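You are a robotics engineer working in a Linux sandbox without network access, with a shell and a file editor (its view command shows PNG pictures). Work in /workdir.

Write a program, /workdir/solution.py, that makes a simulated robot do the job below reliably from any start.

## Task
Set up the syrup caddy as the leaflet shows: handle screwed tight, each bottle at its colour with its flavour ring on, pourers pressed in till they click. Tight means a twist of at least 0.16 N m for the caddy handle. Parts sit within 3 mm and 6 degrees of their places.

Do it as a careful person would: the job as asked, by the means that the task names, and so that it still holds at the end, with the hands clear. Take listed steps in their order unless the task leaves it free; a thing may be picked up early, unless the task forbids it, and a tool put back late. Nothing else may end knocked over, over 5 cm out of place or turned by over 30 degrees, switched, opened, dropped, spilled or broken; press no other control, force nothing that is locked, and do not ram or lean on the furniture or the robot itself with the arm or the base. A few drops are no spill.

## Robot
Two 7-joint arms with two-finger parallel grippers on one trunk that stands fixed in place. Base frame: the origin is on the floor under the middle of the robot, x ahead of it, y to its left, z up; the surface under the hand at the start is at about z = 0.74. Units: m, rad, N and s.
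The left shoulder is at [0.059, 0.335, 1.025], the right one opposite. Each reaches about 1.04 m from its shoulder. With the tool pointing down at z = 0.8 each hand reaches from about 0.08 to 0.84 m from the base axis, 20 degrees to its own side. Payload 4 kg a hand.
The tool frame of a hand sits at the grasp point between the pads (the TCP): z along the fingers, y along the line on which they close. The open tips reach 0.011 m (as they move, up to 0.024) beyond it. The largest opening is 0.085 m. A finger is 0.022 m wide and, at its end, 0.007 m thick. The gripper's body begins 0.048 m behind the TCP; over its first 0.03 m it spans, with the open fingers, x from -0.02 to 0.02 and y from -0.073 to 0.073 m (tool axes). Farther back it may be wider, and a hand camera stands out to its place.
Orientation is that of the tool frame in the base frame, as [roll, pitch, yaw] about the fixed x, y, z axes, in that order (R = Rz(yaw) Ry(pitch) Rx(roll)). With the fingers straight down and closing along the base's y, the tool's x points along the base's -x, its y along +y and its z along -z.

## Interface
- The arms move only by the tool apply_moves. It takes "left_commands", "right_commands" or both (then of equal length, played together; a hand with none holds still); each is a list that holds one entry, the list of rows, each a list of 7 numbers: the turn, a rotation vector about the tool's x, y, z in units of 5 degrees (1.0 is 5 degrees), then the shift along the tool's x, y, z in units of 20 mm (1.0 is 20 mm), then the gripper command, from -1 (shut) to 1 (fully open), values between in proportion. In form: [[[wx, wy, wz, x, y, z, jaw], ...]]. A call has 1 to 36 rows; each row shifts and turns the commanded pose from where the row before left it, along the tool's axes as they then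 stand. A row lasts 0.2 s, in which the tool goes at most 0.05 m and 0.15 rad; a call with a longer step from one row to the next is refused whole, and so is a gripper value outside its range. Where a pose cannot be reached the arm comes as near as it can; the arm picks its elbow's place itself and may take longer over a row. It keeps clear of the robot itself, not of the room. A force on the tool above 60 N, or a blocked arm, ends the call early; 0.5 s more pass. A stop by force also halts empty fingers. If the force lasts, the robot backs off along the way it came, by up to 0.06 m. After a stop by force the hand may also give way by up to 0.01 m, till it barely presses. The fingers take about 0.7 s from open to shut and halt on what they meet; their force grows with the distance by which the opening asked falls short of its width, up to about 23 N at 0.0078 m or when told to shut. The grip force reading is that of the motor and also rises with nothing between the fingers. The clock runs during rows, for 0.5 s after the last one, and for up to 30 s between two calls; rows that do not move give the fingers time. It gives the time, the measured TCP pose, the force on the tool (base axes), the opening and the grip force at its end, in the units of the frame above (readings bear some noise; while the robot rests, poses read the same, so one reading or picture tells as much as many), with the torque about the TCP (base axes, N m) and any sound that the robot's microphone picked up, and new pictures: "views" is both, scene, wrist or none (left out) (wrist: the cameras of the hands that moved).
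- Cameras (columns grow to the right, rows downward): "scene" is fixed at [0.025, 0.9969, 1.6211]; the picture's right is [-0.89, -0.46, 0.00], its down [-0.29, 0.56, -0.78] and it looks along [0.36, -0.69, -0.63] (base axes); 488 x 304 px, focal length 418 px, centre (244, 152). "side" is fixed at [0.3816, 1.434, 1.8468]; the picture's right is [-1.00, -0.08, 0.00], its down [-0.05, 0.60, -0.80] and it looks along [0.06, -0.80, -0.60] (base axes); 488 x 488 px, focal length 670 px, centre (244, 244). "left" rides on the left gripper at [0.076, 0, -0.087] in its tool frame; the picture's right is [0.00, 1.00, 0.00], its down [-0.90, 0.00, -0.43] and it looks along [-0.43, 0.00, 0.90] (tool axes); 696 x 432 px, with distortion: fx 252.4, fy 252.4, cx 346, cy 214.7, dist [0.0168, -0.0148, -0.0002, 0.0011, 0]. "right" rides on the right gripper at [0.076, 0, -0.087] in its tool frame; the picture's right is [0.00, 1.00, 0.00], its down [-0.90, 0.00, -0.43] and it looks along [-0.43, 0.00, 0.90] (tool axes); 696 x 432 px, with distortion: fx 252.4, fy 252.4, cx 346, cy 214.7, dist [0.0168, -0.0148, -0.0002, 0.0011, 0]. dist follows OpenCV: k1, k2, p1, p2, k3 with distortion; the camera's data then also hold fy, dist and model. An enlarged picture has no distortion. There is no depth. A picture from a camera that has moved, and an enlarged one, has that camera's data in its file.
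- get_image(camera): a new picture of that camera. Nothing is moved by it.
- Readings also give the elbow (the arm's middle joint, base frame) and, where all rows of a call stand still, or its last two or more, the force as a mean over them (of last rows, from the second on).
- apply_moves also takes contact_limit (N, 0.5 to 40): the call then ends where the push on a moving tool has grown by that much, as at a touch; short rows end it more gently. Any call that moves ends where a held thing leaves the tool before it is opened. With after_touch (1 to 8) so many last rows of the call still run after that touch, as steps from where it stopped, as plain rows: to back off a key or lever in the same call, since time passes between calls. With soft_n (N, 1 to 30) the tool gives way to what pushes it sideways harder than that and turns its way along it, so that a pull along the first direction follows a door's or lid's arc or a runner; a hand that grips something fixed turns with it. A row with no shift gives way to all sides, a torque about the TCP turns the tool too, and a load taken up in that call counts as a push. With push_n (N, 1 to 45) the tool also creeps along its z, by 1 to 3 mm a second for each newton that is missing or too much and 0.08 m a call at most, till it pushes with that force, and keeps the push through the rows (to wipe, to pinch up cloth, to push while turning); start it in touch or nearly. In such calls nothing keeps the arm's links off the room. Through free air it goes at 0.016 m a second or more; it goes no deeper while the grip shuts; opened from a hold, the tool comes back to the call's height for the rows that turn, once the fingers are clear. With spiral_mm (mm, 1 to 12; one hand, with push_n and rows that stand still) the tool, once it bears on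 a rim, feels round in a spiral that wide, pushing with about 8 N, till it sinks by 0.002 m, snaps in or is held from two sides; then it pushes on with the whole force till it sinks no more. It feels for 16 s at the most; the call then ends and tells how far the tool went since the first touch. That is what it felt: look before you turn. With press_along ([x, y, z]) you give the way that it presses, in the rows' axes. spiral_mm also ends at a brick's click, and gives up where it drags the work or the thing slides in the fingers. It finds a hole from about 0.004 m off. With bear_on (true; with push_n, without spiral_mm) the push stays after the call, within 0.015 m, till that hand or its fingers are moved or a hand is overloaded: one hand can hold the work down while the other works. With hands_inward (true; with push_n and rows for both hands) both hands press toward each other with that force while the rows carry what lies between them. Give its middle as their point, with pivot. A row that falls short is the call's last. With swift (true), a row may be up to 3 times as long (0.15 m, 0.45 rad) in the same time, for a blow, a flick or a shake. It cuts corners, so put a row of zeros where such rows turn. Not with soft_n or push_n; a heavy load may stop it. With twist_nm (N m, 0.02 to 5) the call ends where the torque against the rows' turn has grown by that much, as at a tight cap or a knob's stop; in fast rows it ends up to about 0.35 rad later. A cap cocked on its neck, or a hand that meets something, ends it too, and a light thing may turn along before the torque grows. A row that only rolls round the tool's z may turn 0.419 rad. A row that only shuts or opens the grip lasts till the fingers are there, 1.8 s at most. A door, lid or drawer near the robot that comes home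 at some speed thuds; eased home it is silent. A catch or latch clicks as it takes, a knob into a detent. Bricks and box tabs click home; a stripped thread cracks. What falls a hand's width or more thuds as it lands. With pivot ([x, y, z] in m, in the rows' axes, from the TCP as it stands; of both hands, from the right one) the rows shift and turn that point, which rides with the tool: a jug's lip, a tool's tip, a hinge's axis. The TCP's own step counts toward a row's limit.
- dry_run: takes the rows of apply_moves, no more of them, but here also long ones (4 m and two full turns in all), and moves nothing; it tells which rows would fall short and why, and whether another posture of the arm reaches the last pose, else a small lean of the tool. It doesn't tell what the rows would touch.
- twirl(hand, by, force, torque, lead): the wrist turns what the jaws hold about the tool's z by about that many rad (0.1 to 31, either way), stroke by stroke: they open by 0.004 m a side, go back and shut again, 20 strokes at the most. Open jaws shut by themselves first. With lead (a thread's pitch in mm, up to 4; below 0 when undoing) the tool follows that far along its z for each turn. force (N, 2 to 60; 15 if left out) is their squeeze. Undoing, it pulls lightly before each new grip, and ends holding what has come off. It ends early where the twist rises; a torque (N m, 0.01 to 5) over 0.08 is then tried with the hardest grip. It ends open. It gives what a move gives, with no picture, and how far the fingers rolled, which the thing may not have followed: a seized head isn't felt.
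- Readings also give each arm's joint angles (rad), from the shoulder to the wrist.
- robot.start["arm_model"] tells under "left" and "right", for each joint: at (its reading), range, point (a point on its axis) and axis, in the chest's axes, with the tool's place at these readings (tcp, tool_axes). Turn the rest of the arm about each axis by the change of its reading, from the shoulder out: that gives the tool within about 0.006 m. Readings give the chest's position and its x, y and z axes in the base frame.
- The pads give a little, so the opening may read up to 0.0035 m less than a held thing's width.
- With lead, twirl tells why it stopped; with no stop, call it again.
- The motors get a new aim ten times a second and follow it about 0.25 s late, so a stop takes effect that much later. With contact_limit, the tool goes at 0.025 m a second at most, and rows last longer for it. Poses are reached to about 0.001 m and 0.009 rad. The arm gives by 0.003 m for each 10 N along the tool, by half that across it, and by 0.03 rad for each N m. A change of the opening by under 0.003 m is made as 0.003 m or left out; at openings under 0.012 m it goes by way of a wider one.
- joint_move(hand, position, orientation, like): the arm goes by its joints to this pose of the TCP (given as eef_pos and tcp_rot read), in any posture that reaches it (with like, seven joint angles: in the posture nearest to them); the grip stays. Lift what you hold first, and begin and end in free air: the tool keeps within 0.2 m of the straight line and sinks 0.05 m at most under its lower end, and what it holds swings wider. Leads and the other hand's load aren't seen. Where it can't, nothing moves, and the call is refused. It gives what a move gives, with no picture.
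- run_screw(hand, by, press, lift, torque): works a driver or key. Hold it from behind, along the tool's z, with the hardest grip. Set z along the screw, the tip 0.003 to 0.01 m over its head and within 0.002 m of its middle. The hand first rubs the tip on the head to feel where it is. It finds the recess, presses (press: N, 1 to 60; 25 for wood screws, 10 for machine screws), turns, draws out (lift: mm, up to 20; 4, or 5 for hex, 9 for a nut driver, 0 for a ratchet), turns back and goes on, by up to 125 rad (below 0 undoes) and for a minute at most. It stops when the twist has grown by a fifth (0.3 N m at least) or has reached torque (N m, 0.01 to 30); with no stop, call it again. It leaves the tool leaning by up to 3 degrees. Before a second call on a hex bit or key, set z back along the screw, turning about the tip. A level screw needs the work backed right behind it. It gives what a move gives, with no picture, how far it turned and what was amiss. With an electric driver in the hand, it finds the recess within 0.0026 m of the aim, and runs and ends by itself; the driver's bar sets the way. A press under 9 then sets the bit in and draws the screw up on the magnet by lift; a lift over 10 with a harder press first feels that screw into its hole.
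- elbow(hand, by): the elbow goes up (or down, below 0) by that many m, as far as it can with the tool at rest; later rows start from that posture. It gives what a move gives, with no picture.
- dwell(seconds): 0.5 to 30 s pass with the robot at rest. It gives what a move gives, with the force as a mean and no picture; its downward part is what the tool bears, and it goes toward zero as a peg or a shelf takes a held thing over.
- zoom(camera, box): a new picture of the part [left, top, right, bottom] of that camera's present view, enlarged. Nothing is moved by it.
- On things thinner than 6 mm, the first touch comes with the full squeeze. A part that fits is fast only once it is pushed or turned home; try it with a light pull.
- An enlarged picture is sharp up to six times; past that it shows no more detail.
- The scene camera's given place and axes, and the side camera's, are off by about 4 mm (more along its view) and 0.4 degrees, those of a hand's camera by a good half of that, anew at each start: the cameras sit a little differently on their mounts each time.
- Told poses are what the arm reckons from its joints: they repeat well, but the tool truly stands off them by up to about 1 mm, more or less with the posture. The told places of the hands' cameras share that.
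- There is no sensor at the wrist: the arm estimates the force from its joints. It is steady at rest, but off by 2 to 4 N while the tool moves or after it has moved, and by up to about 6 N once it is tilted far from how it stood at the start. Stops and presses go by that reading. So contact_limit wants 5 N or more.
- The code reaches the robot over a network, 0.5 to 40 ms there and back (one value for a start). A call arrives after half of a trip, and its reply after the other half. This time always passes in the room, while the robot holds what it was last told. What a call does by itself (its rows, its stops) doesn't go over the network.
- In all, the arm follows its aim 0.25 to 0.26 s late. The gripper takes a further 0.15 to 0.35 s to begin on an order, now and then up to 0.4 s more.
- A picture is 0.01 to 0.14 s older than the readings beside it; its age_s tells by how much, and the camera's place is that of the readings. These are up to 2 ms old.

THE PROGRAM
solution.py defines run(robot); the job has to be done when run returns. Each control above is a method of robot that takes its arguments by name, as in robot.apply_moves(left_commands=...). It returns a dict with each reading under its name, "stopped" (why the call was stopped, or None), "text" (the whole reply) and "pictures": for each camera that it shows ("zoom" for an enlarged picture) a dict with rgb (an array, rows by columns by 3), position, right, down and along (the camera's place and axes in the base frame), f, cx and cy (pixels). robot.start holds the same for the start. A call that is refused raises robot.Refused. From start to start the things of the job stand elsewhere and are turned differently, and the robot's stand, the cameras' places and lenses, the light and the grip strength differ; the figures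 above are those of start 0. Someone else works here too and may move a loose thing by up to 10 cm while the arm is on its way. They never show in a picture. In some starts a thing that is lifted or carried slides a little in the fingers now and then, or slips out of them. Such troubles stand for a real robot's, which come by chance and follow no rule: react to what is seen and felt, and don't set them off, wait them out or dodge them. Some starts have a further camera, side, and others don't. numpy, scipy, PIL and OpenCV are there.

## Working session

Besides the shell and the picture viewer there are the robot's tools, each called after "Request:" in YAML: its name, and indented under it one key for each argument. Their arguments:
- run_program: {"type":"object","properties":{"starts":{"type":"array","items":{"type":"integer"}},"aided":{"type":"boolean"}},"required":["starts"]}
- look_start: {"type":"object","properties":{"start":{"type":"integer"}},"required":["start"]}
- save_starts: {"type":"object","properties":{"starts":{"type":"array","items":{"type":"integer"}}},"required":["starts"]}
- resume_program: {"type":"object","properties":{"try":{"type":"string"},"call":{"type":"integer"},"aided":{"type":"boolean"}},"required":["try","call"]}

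Start 0 reads:
time: 0.0
left_eef_pos: [0.5149, 0.1735, 1.0215]
left_tcp_rot: [3.141, 0.0, 3.141]
left_contact_force: [0.0, 0.0, 0.0]
left_torque: [0.0, 0.0, 0.0]
left_grip_width: 0.0851
left_grip_force: 0.0
left_joint angles: [-0.161, 0.567, -0.848, 1.361, 0.421, 1.398, 2.463]
left_elbow: [0.2779, 0.373, 1.3819]
right_eef_pos: [0.5003, -0.2124, 1.0566]
right_tcp_rot: [3.141, 0.004, 3.142]
right_contact_force: [0.0, 0.0, 0.0]
right_torque: [0.0, 0.0, 0.0]
right_grip_width: 0.0851
right_grip_force: 0.1
right_joint angles: [-0.288, 0.49, -0.899, 1.368, 0.38, 1.457, 2.548]
right_elbow: [0.244, -0.392, 1.398]
chest position: [0.0001, -0.0001, 1.0249]
chest axes: [[1.0, 0.0004, 0.0], [-0.0004, 1.0, 0.0], [0.0, 0.0, 1.0]]
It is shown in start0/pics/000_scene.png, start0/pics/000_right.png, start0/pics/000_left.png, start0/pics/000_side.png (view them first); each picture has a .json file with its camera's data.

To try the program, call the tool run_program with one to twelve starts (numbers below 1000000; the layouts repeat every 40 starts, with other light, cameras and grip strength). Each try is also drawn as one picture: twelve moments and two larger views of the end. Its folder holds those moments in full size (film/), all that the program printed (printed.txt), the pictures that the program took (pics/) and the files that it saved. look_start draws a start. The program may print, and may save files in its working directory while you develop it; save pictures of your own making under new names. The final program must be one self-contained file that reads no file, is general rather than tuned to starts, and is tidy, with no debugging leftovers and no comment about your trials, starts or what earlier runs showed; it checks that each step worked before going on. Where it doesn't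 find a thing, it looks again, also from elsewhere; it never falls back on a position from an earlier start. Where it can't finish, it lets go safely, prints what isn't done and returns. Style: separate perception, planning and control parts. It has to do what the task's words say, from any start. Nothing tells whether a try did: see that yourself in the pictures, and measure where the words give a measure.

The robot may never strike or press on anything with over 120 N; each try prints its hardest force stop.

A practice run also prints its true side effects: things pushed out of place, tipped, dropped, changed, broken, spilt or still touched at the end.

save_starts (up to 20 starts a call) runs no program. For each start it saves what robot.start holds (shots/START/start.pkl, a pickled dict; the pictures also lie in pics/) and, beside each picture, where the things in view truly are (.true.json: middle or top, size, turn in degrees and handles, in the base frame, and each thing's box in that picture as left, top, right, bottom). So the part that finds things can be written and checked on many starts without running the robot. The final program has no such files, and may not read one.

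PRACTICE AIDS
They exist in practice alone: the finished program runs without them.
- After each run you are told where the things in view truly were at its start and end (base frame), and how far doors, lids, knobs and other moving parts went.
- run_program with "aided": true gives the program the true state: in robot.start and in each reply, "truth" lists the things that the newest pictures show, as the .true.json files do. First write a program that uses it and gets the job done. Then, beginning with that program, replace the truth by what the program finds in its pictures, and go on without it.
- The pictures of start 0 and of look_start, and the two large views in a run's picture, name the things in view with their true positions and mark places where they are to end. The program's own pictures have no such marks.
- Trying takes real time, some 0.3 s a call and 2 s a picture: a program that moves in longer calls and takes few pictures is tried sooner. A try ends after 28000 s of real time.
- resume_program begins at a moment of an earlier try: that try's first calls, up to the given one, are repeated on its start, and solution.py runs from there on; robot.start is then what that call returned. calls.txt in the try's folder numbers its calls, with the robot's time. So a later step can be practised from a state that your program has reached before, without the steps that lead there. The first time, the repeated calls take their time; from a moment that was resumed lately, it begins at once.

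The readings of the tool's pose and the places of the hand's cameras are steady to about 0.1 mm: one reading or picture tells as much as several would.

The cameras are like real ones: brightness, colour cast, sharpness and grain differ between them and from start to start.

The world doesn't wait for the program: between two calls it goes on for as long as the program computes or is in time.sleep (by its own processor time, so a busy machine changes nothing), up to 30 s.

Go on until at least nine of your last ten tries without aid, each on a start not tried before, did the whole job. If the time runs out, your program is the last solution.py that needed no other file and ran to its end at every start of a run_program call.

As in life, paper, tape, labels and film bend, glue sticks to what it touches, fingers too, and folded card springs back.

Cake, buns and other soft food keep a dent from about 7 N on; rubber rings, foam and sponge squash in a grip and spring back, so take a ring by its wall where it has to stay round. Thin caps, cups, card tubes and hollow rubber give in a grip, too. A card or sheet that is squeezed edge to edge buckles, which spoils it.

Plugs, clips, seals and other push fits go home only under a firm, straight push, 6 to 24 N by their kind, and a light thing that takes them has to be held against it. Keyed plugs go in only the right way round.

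```bash
cd /workdir; ls -laR . | head -60; cat start0/pics/*.json; nproc; python3 -c "import cv2, numpy, scipy; print(cv2.__version__, numpy.__version__, scipy.__version__)"
```

```text
.:
total 16
drwxr-xr-x  4 agent agent 4096 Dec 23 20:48 .
drwxr-xr-x 22 root  root  4096 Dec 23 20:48 ..
drwxr-xr-x  2 agent agent 4096 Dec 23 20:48 pics
drwxr-xr-x  3 agent agent 4096 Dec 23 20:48 start0

./pics:
total 8
drwxr-xr-x 2 agent agent 4096 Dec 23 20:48 .
drwxr-xr-x 4 agent agent 4096 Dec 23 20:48 ..

./start0:
total 12
drwxr-xr-x 3 agent agent 4096 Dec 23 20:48 .
drwxr-xr-x 4 agent agent 4096 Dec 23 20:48 ..
drwxr-xr-x 2 agent agent 4096 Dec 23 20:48 pics

./start0/pics:
total 1520
drwxr-xr-x 2 agent agent   4096 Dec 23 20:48 .
drwxr-xr-x 3 agent agent   4096 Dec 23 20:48 ..
-rw-r--r-- 1 agent agent    274 Jan  1  1970 000_left.json
-rw-r--r-- 1 agent agent 435750 Jan  1  1970 000_left.png
-rw-r--r-- 1 agent agent    272 Jan  1  1970 000_right.json
-rw-r--r-- 1 agent agent 452957 Jan  1  1970 000_right.png
-rw-r--r-- 1 agent agent    198 Jan  1  1970 000_scene.json
-rw-r--r-- 1 agent agent 253623 Jan  1  1970 000_scene.png
-rw-r--r-- 1 agent agent    196 Jan  1  1970 000_side.json
-rw-r--r-- 1 agent agent 382845 Jan  1  1970 000_side.png
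{"position": [0.4394, 0.1741, 1.1079], "right": [-0.0009, 1.0, 0.0001], "down": [0.9033, 0.0007, 0.4289], "along": [0.4289, 0.0005, -0.9033], "f": 252.4, "cx": 346.0, "cy": 214.7, "fy": 252.4, "dist": [0.0168, -0.0148, -0.0002, 0.0011, 0], "model": "radial", "age_s": 0.046}{"position": [0.4249, -0.2137, 1.1436], "right": [0.0005, 1.0, -0.0], "down": [0.902, -0.0003, 0.4316], "along": [0.4316, -0.0002, -0.902], "f": 252.4, "cx": 346.0, "cy": 214.7, "fy": 252.4, "dist": [0.0168, -0.0148, -0.0002, 0.0011, 0], "model": "radial", "age_s": 0.047}{"position": [0.025, 0.9969, 1.6211], "right": [-0.8872, -0.4613, 0.0], "down": [-0.2907, 0.5592, -0.7764], "along": [0.3582, -0.6889, -0.6302], "f": 417.6, "cx": 244.0, "cy": 152.0, "age_s": 0.029}{"position": [0.3816, 1.434, 1.8468], "right": [-0.9969, -0.0783, 0.0], "down": [-0.047, 0.598, -0.8001], "along": [0.0626, -0.7977, -0.5999], "f": 670.4, "cx": 244.0, "cy": 244.0, "age_s": 0.045}2
4.12.0 2.3.5 1.16.1
```

View /workdir/start0/pics/000_scene.png

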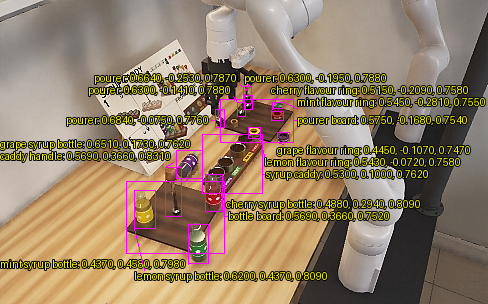

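View /workdir/start0/pics/000_right.png

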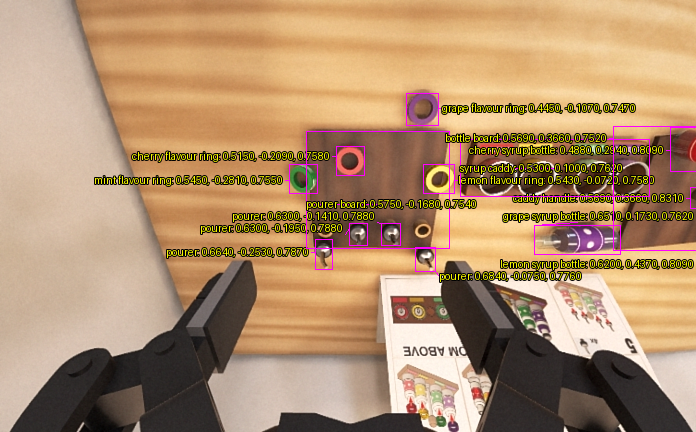

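View /workdir/start0/pics/000_left.png

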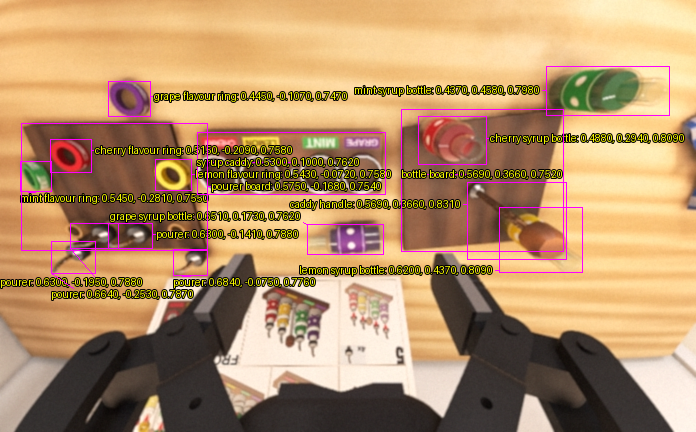

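View /workdir/start0/pics/000_side.png

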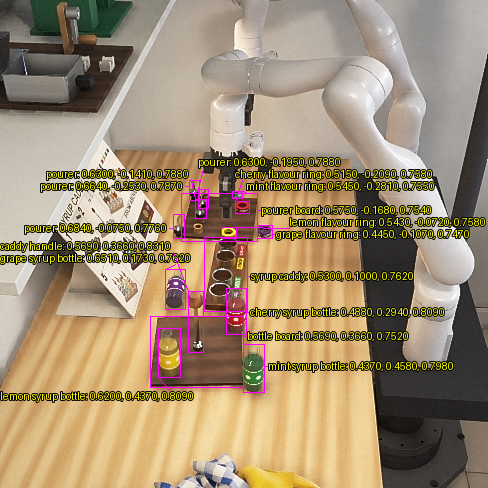

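Request:
save_starts:
  starts: [0,1,2,3,4,5,6,7,8,9,10,11,12,13,14,15,16,17,18,19]

```text
shots/0: start.pkl, pics/000_scene.true.json, pics/000_right.true.json, pics/000_left.true.json, pics/000_side.true.json
shots/1: start.pkl, pics/000_scene.true.json, pics/000_right.true.json, pics/000_left.true.json, pics/000_side.true.json
shots/2: start.pkl, pics/000_scene.true.json, pics/000_right.true.json, pics/000_left.true.json, pics/000_side.true.json
shots/3: start.pkl, pics/000_scene.true.json, pics/000_right.true.json, pics/000_left.true.json, pics/000_side.true.json
shots/4: start.pkl, pics/000_scene.true.json, pics/000_right.true.json, pics/000_left.true.json, pics/000_side.true.json
shots/5: start.pkl, pics/000_scene.true.json, pics/000_right.true.json, pics/000_left.true.json, pics/000_side.true.json
shots/6: start.pkl, pics/000_scene.true.json, pics/000_right.true.json, pics/000_left.true.json, pics/000_side.true.json
shots/7: start.pkl, pics/000_scene.true.json, pics/000_right.true.json, pics/000_left.true.json, pics/000_side.true.json
shots/8: start.pkl, pics/000_scene.true.json, pics/000_right.true.json, pics/000_left.true.json, pics/000_side.true.json
shots/9: start.pkl, pics/000_scene.true.json, pics/000_right.true.json, pics/000_left.true.json, pics/000_side.true.json
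shots/10: start.pkl, pics/000_scene.true.json, pics/000_right.true.json, pics/000_left.true.json, pics/000_side.true.json
shots/11: start.pkl, pics/000_scene.true.json, pics/000_right.true.json, pics/000_left.true.json, pics/000_side.true.json
shots/12: start.pkl, pics/000_scene.true.json, pics/000_right.true.json, pics/000_left.true.json, pics/000_side.true.json
shots/13: start.pkl, pics/000_scene.true.json, pics/000_right.true.json, pics/000_left.true.json, pics/000_side.true.json
shots/14: start.pkl, pics/000_scene.true.json, pics/000_right.true.json, pics/000_left.true.json, pics/000_side.true.json
shots/15: start.pkl, pics/000_scene.true.json, pics/000_right.true.json, pics/000_left.true.json, pics/000_side.true.json
shots/16: start.pkl, pics/000_scene.true.json, pics/000_right.true.json, pics/000_left.true.json, pics/000_side.true.json
shots/17: start.pkl, pics/000_scene.true.json, pics/000_right.true.json, pics/000_left.true.json, pics/000_side.true.json
shots/18: start.pkl, pics/000_scene.true.json, pics/000_right.true.json, pics/000_left.true.json, pics/000_side.true.json
shots/19: start.pkl, pics/000_scene.true.json, pics/000_right.true.json, pics/000_left.true.json, pics/000_side.true.json
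```

Request:
save_starts:
  starts: [20,21,22,23,24,25,26,27,28,29,30,31,32,33,34,35,36,37,38,39]

```text
shots/20: start.pkl, pics/000_scene.true.json, pics/000_right.true.json, pics/000_left.true.json, pics/000_side.true.json
shots/21: start.pkl, pics/000_scene.true.json, pics/000_right.true.json, pics/000_left.true.json, pics/000_side.true.json
shots/22: start.pkl, pics/000_scene.true.json, pics/000_right.true.json, pics/000_left.true.json, pics/000_side.true.json
shots/23: start.pkl, pics/000_scene.true.json, pics/000_right.true.json, pics/000_left.true.json, pics/000_side.true.json
shots/24: start.pkl, pics/000_scene.true.json, pics/000_right.true.json, pics/000_left.true.json, pics/000_side.true.json
shots/25: start.pkl, pics/000_scene.true.json, pics/000_right.true.json, pics/000_left.true.json, pics/000_side.true.json
shots/26: start.pkl, pics/000_scene.true.json, pics/000_right.true.json, pics/000_left.true.json, pics/000_side.true.json
shots/27: start.pkl, pics/000_scene.true.json, pics/000_right.true.json, pics/000_left.true.json, pics/000_side.true.json
shots/28: start.pkl, pics/000_scene.true.json, pics/000_right.true.json, pics/000_left.true.json, pics/000_side.true.json
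shots/29: start.pkl, pics/000_scene.true.json, pics/000_right.true.json, pics/000_left.true.json, pics/000_side.true.json
shots/30: start.pkl, pics/000_scene.true.json, pics/000_right.true.json, pics/000_left.true.json, pics/000_side.true.json
shots/31: start.pkl, pics/000_scene.true.json, pics/000_right.true.json, pics/000_left.true.json, pics/000_side.true.json
shots/32: start.pkl, pics/000_scene.true.json, pics/000_right.true.json, pics/000_left.true.json, pics/000_side.true.json
shots/33: start.pkl, pics/000_scene.true.json, pics/000_right.true.json, pics/000_left.true.json, pics/000_side.true.json
shots/34: start.pkl, pics/000_scene.true.json, pics/000_right.true.json, pics/000_left.true.json, pics/000_side.true.json
shots/35: start.pkl, pics/000_scene.true.json, pics/000_right.true.json, pics/000_left.true.json, pics/000_side.true.json
shots/36: start.pkl, pics/000_scene.true.json, pics/000_right.true.json, pics/000_left.true.json, pics/000_side.true.json
shots/37: start.pkl, pics/000_scene.true.json, pics/000_right.true.json, pics/000_left.true.json, pics/000_side.true.json
shots/38: start.pkl, pics/000_scene.true.json, pics/000_right.true.json, pics/000_left.true.json, pics/000_side.true.json
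shots/39: start.pkl, pics/000_scene.true.json, pics/000_right.true.json, pics/000_left.true.json, pics/000_side.true.json
```

```bash
cd /workdir; ls -R shots/0; cat shots/0/pics/000_left.true.json; echo; python3 -c "
import pickle
d=pickle.load(open('shots/0/start.pkl','rb'))
for k,v in d.items():
    if k=='pictures':
        for c,p in v.items(): print(c,{a:(b if a!='rgb' else b.shape) for a,b in p.items()})
    else: print(k,':',v)
"
```

```text
shots/0:
pics
start.pkl

shots/0/pics:
000_left.json
000_left.png
000_left.true.json
000_right.json
000_right.png
000_right.true.json
000_scene.json
000_scene.png
000_scene.true.json
000_side.json
000_side.png
000_side.true.json
{"time_s": 0.0, "things": [{"name": "grape syrup bottle", "centre": [0.651, 0.173, 0.762], "size": [0.044, 0.044, 0.116], "yaw": 4.0, "tilt": 90, "foot_top_z": [0.731, 0.793], "box": [307, 224, 383, 254]}, {"name": "grape flavour ring", "centre": [0.445, -0.107, 0.747], "size": [0.041, 0.041, 0.015], "yaw": 112.0, "tilt": 0, "foot_top_z": [0.74, 0.755], "box": [108, 81, 150, 116]}, {"name": "mint syrup bottle", "centre": [0.437, 0.458, 0.798], "size": [0.044, 0.044, 0.116], "yaw": 122.0, "tilt": 0, "foot_top_z": [0.74, 0.856], "box": [546, 66, 669, 115]}, {"name": "mint flavour ring", "centre": [0.545, -0.281, 0.755], "size": [0.041, 0.041, 0.015], "yaw": 24.0, "tilt": 24, "foot_top_z": [0.737, 0.773], "box": [20, 161, 51, 191]}, {"name": "lemon syrup bottle", "centre": [0.62, 0.437, 0.809], "size": [0.044, 0.044, 0.116], "yaw": -84.0, "tilt": 0, "foot_top_z": [0.751, 0.867], "box": [499, 207, 582, 272]}, {"name": "lemon flavour ring", "centre": [0.543, -0.072, 0.758], "size": [0.041, 0.041, 0.015], "yaw": 86.0, "tilt": 0, "foot_top_z": [0.751, 0.766], "box": [155, 159, 191, 190]}, {"name": "cherry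 syrup bottle", "centre": [0.488, 0.294, 0.809], "size": [0.044, 0.044, 0.116], "yaw": 33.0, "tilt": 0, "foot_top_z": [0.751, 0.867], "box": [418, 116, 486, 164]}, {"name": "cherry flavour ring", "centre": [0.515, -0.209, 0.758], "size": [0.041, 0.041, 0.015], "yaw": 96.0, "tilt": 0, "foot_top_z": [0.751, 0.766], "box": [50, 139, 91, 172]}, {"name": "caddy handle", "centre": [0.569, 0.366, 0.831], "size": [0.032, 0.032, 0.16], "yaw": -84.0, "tilt": 0, "foot_top_z": [0.751, 0.911], "box": [467, 182, 566, 259]}, {"name": "pourer", "centre": [0.684, -0.075, 0.776], "size": [0.03, 0.03, 0.072], "yaw": -61.0, "tilt": 0, "foot_top_z": [0.74, 0.812], "box": [173, 249, 207, 275]}, {"name": "pourer", "centre": [0.63, -0.141, 0.788], "size": [0.03, 0.03, 0.072], "yaw": -90.0, "tilt": 0, "foot_top_z": [0.752, 0.824], "box": [108, 223, 152, 248]}, {"name": "pourer", "centre": [0.63, -0.195, 0.788], "size": [0.03, 0.03, 0.072], "yaw": -90.0, "tilt": 0, "foot_top_z": [0.752, 0.824], "box": [70, 223, 118, 248]}, {"name": "pourer", "centre": [0.664, -0.253, 0.787], "size": [0.03, 0.03, 0.072], "yaw": 171.0, "tilt": 0, "foot_top_z": [0.751, 0.823], "box": [51, 241, 95, 273]}, {"name": "syrup caddy", "centre": [0.53, 0.1, 0.762], "size": [0.252, 0.086, 0.044], "yaw": -90.0, "tilt": 0, "foot_top_z": [0.74, 0.784], "box": [197, 132, 385, 194]}, {"name": "pourer board", "centre": [0.575, -0.168, 0.754], "size": [0.21, 0.2, 0.029], "yaw": -90.0, "tilt": 0, "foot_top_z": [0.74, 0.769], "box": [21, 123, 207, 250]}, {"name": "bottle board", "centre": [0.569, 0.366, 0.752], "size": [0.21, 0.2, 0.025], "yaw": -84.0, "tilt": 0, "foot_top_z": [0.74, 0.765], "box": [401, 109, 563, 251]}]}
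stopped : None
text : time: 0.0
left_eef_pos: [0.5149, 0.1735, 1.0215]
left_tcp_rot: [3.141, 0.0, 3.141]
left_contact_force: [0.0, 0.0, 0.0]
left_torque: [0.0, 0.0, 0.0]
left_grip_width: 0.0851
left_grip_force: 0.0
left_joint angles: [-0.161, 0.567, -0.848, 1.361, 0.421, 1.398, 2.463]
left_elbow: [0.2779, 0.373, 1.3819]
right_eef_pos: [0.5003, -0.2124, 1.0566]
right_tcp_rot: [3.141, 0.004, 3.142]
right_contact_force: [0.0, 0.0, 0.0]
right_torque: [0.0, 0.0, 0.0]
right_grip_width: 0.0851
right_grip_force: 0.1
right_joint angles: [-0.288, 0.49, -0.899, 1.368, 0.38, 1.457, 2.548]
right_elbow: [0.244, -0.392, 1.398]
chest position: [0.0001, -0.0001, 1.0249]
chest axes: [[1.0, 0.0004, 0.0], [-0.0004, 1.0, 0.0], [0.0, 0.0, 1.0]]
time : 0.0
left_eef_pos : [0.5149, 0.1735, 1.0215]
left_tcp_rot : [3.141, 0.0, 3.141]
left_contact_force : [0.0, 0.0, 0.0]
left_torque : [0.0, 0.0, 0.0]
left_grip_width : 0.0851
left_grip_force : 0.0
left_joint angles : [-0.161, 0.567, -0.848, 1.361, 0.421, 1.398, 2.463]
left_elbow : [0.2779, 0.373, 1.3819]
right_eef_pos : [0.5003, -0.2124, 1.0566]
right_tcp_rot : [3.141, 0.004, 3.142]
right_contact_force : [0.0, 0.0, 0.0]
right_torque : [0.0, 0.0, 0.0]
right_grip_width : 0.0851
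right_grip_force : 0.1
right_joint angles : [-0.288, 0.49, -0.899, 1.368, 0.38, 1.457, 2.548]
right_elbow : [0.244, -0.392, 1.398]
chest position : [0.0001, -0.0001, 1.0249]
chest axes : [[1.0, 0.0004, 0.0], [-0.0004, 1.0, 0.0], [0.0, 0.0, 1.0]]
scene {'position': array([0.025 , 0.9969, 1.6211]), 'right': array([-0.8872, -0.4613,  0.    ]), 'down': array([-0.2907,  0.5592, -0.7764]), 'along': array([ 0.3582, -0.6889, -0.6302]), 'f': 417.6, 'cx': 244.0, 'cy': 152.0, 'age_s': 0.029, 'rgb': (304, 488, 3)}
right {'position': array([ 0.4249, -0.2137,  1.1436]), 'right': array([ 5.e-04,  1.e+00, -0.e+00]), 'down': array([ 9.020e-01, -3.000e-04,  4.316e-01]), 'along': array([ 4.316e-01, -2.000e-04, -9.020e-01]), 'f': 252.4, 'cx': 346.0, 'cy': 214.7, 'fy': 252.4, 'dist': array([ 0.0168, -0.0148, -0.0002,  0.0011,  0.    ]), 'model': 'radial', 'age_s': 0.047, 'rgb': (432, 696, 3)}
left {'position': array([0.4394, 0.1741, 1.1079]), 'right': array([-9.e-04,  1.e+00,  1.e-04]), 'down': array([9.033e-01, 7.000e-04, 4.289e-01]), 'along': array([ 4.289e-01,  5.000e-04, -9.033e-01]), 'f': 252.4, 'cx': 346.0, 'cy': 214.7, 'fy': 252.4, 'dist': array([ 0.0168, -0.0148, -0.0002,  0.0011,  0.    ]), 'model': 'radial', 'age_s': 0.046, 'rgb': (432, 696, 3)}
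side {'position': array([0.3816, 1.434 , 1.8468]), 'right': array([-0.9969, -0.0783,  0.    ]), 'down': array([-0.047 ,  0.598 , -0.8001]), 'along': array([ 0.0626, -0.7977, -0.5999]), 'f': 670.4, 'cx': 244.0, 'cy': 244.0, 'age_s': 0.045, 'rgb': (488, 488, 3)}
arm_model : {'left': {'at': [-0.16057, 0.56636, -0.84771, 1.36153, 0.42062, 1.39818, 2.46196], 'range': [[-3.05433, 3.05433], [-2.19911, 2.19911], [-3.05433, 3.05433], [0.03491, 2.53073], [-3.05433, 3.05433], [-2.04204, 2.04204], [-3.05433, 3.05433]], 'point': [[0.06, 0.33, -0.1284], [0.0591, 0.3353, 0.0], [0.1696, 0.3596, 0.1775], [0.2777, 0.3729, 0.3576], [0.4341, 0.2391, 0.3243], [0.5152, 0.1734, 0.3061], [0.5151, 0.1733, 0.1386]], 'axis': [[0.0, 0.0, -1.0], [-0.1598, 0.9871, 0.0], [0.5297, 0.0858, 0.8438], [0.5188, 0.7544, -0.4023], [0.7665, -0.6188, -0.172], [0.6282, 0.7781, -0.0001], [-0.0003, 0.0001, -1.0]], 'slides': [False, False, False, False, False, False, False], 'tcp': [0.515, 0.1733, -0.0034], 'tool_axes': [[-1.0, -0.0005, 0.0003], [-0.0005, 1.0, 0.0001], [-0.0003, 0.0001, -1.0]]}, 'right': {'at': [-0.2885, 0.48991, -0.89832, 1.36904, 0.38101, 1.45805, 2.54801], 'range': [[-3.05433, 3.05433], [-2.19911, 2.19911], [-3.05433, 3.05433], [0.03491, 2.53073], [-3.05433, 3.05433], [-2.04204, 2.04204], [-3.05433, 3.05433]], 'point': [[0.06, -0.33, -0.1284], [0.0585, -0.3352, 0.0], [0.1516, -0.3694, 0.1856], [0.2434, -0.3925, 0.3736], [0.4122, -0.2719, 0.3529], [0.4995, -0.2129, 0.3413], [0.4998, -0.2128, 0.1738]], 'axis': [[0.0, 0.0, 1.0], [0.2845, 0.9587, 0.0], [-0.4512, 0.1339, -0.8823], [-0.4845, 0.7935, 0.3682], [-0.8247, -0.5548, 0.1104], [-0.5583, 0.8296, -0.0016], [-0.0027, 0.0001, 1.0]], 'slides': [False, False, False, False, False, False, False], 'tcp': [0.5002, -0.2128, 0.0318], 'tool_axes': [[-1.0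, 0.0012, -0.0027], [0.0012, 1.0, -0.0001], [0.0027, -0.0001, -1.0]]}}
```

```bash
cd /workdir; mkdir -p tmp; cat > tmp/mont.py <<'E'
import pickle, numpy as np, cv2, sys
def load(s): return pickle.load(open(f'shots/{s}/start.pkl','rb'))
d=load(0)
a=np.vstack([cv2.resize(d['pictures'][c]['rgb'],None,fx=2,fy=2,interpolation=cv2.INTER_CUBIC) for c in ('left','right')])
cv2.imwrite('tmp/s0.png',a[:,:,::-1])
a=np.vstack([cv2.resize(d['pictures'][c]['rgb'],None,fx=3,fy=3,interpolation=cv2.INTER_CUBIC) for c in ('scene',)])
cv2.imwrite('tmp/s0b.png',a[:,:,::-1])
E
python3 tmp/mont.py
```

```text
(no output)
```

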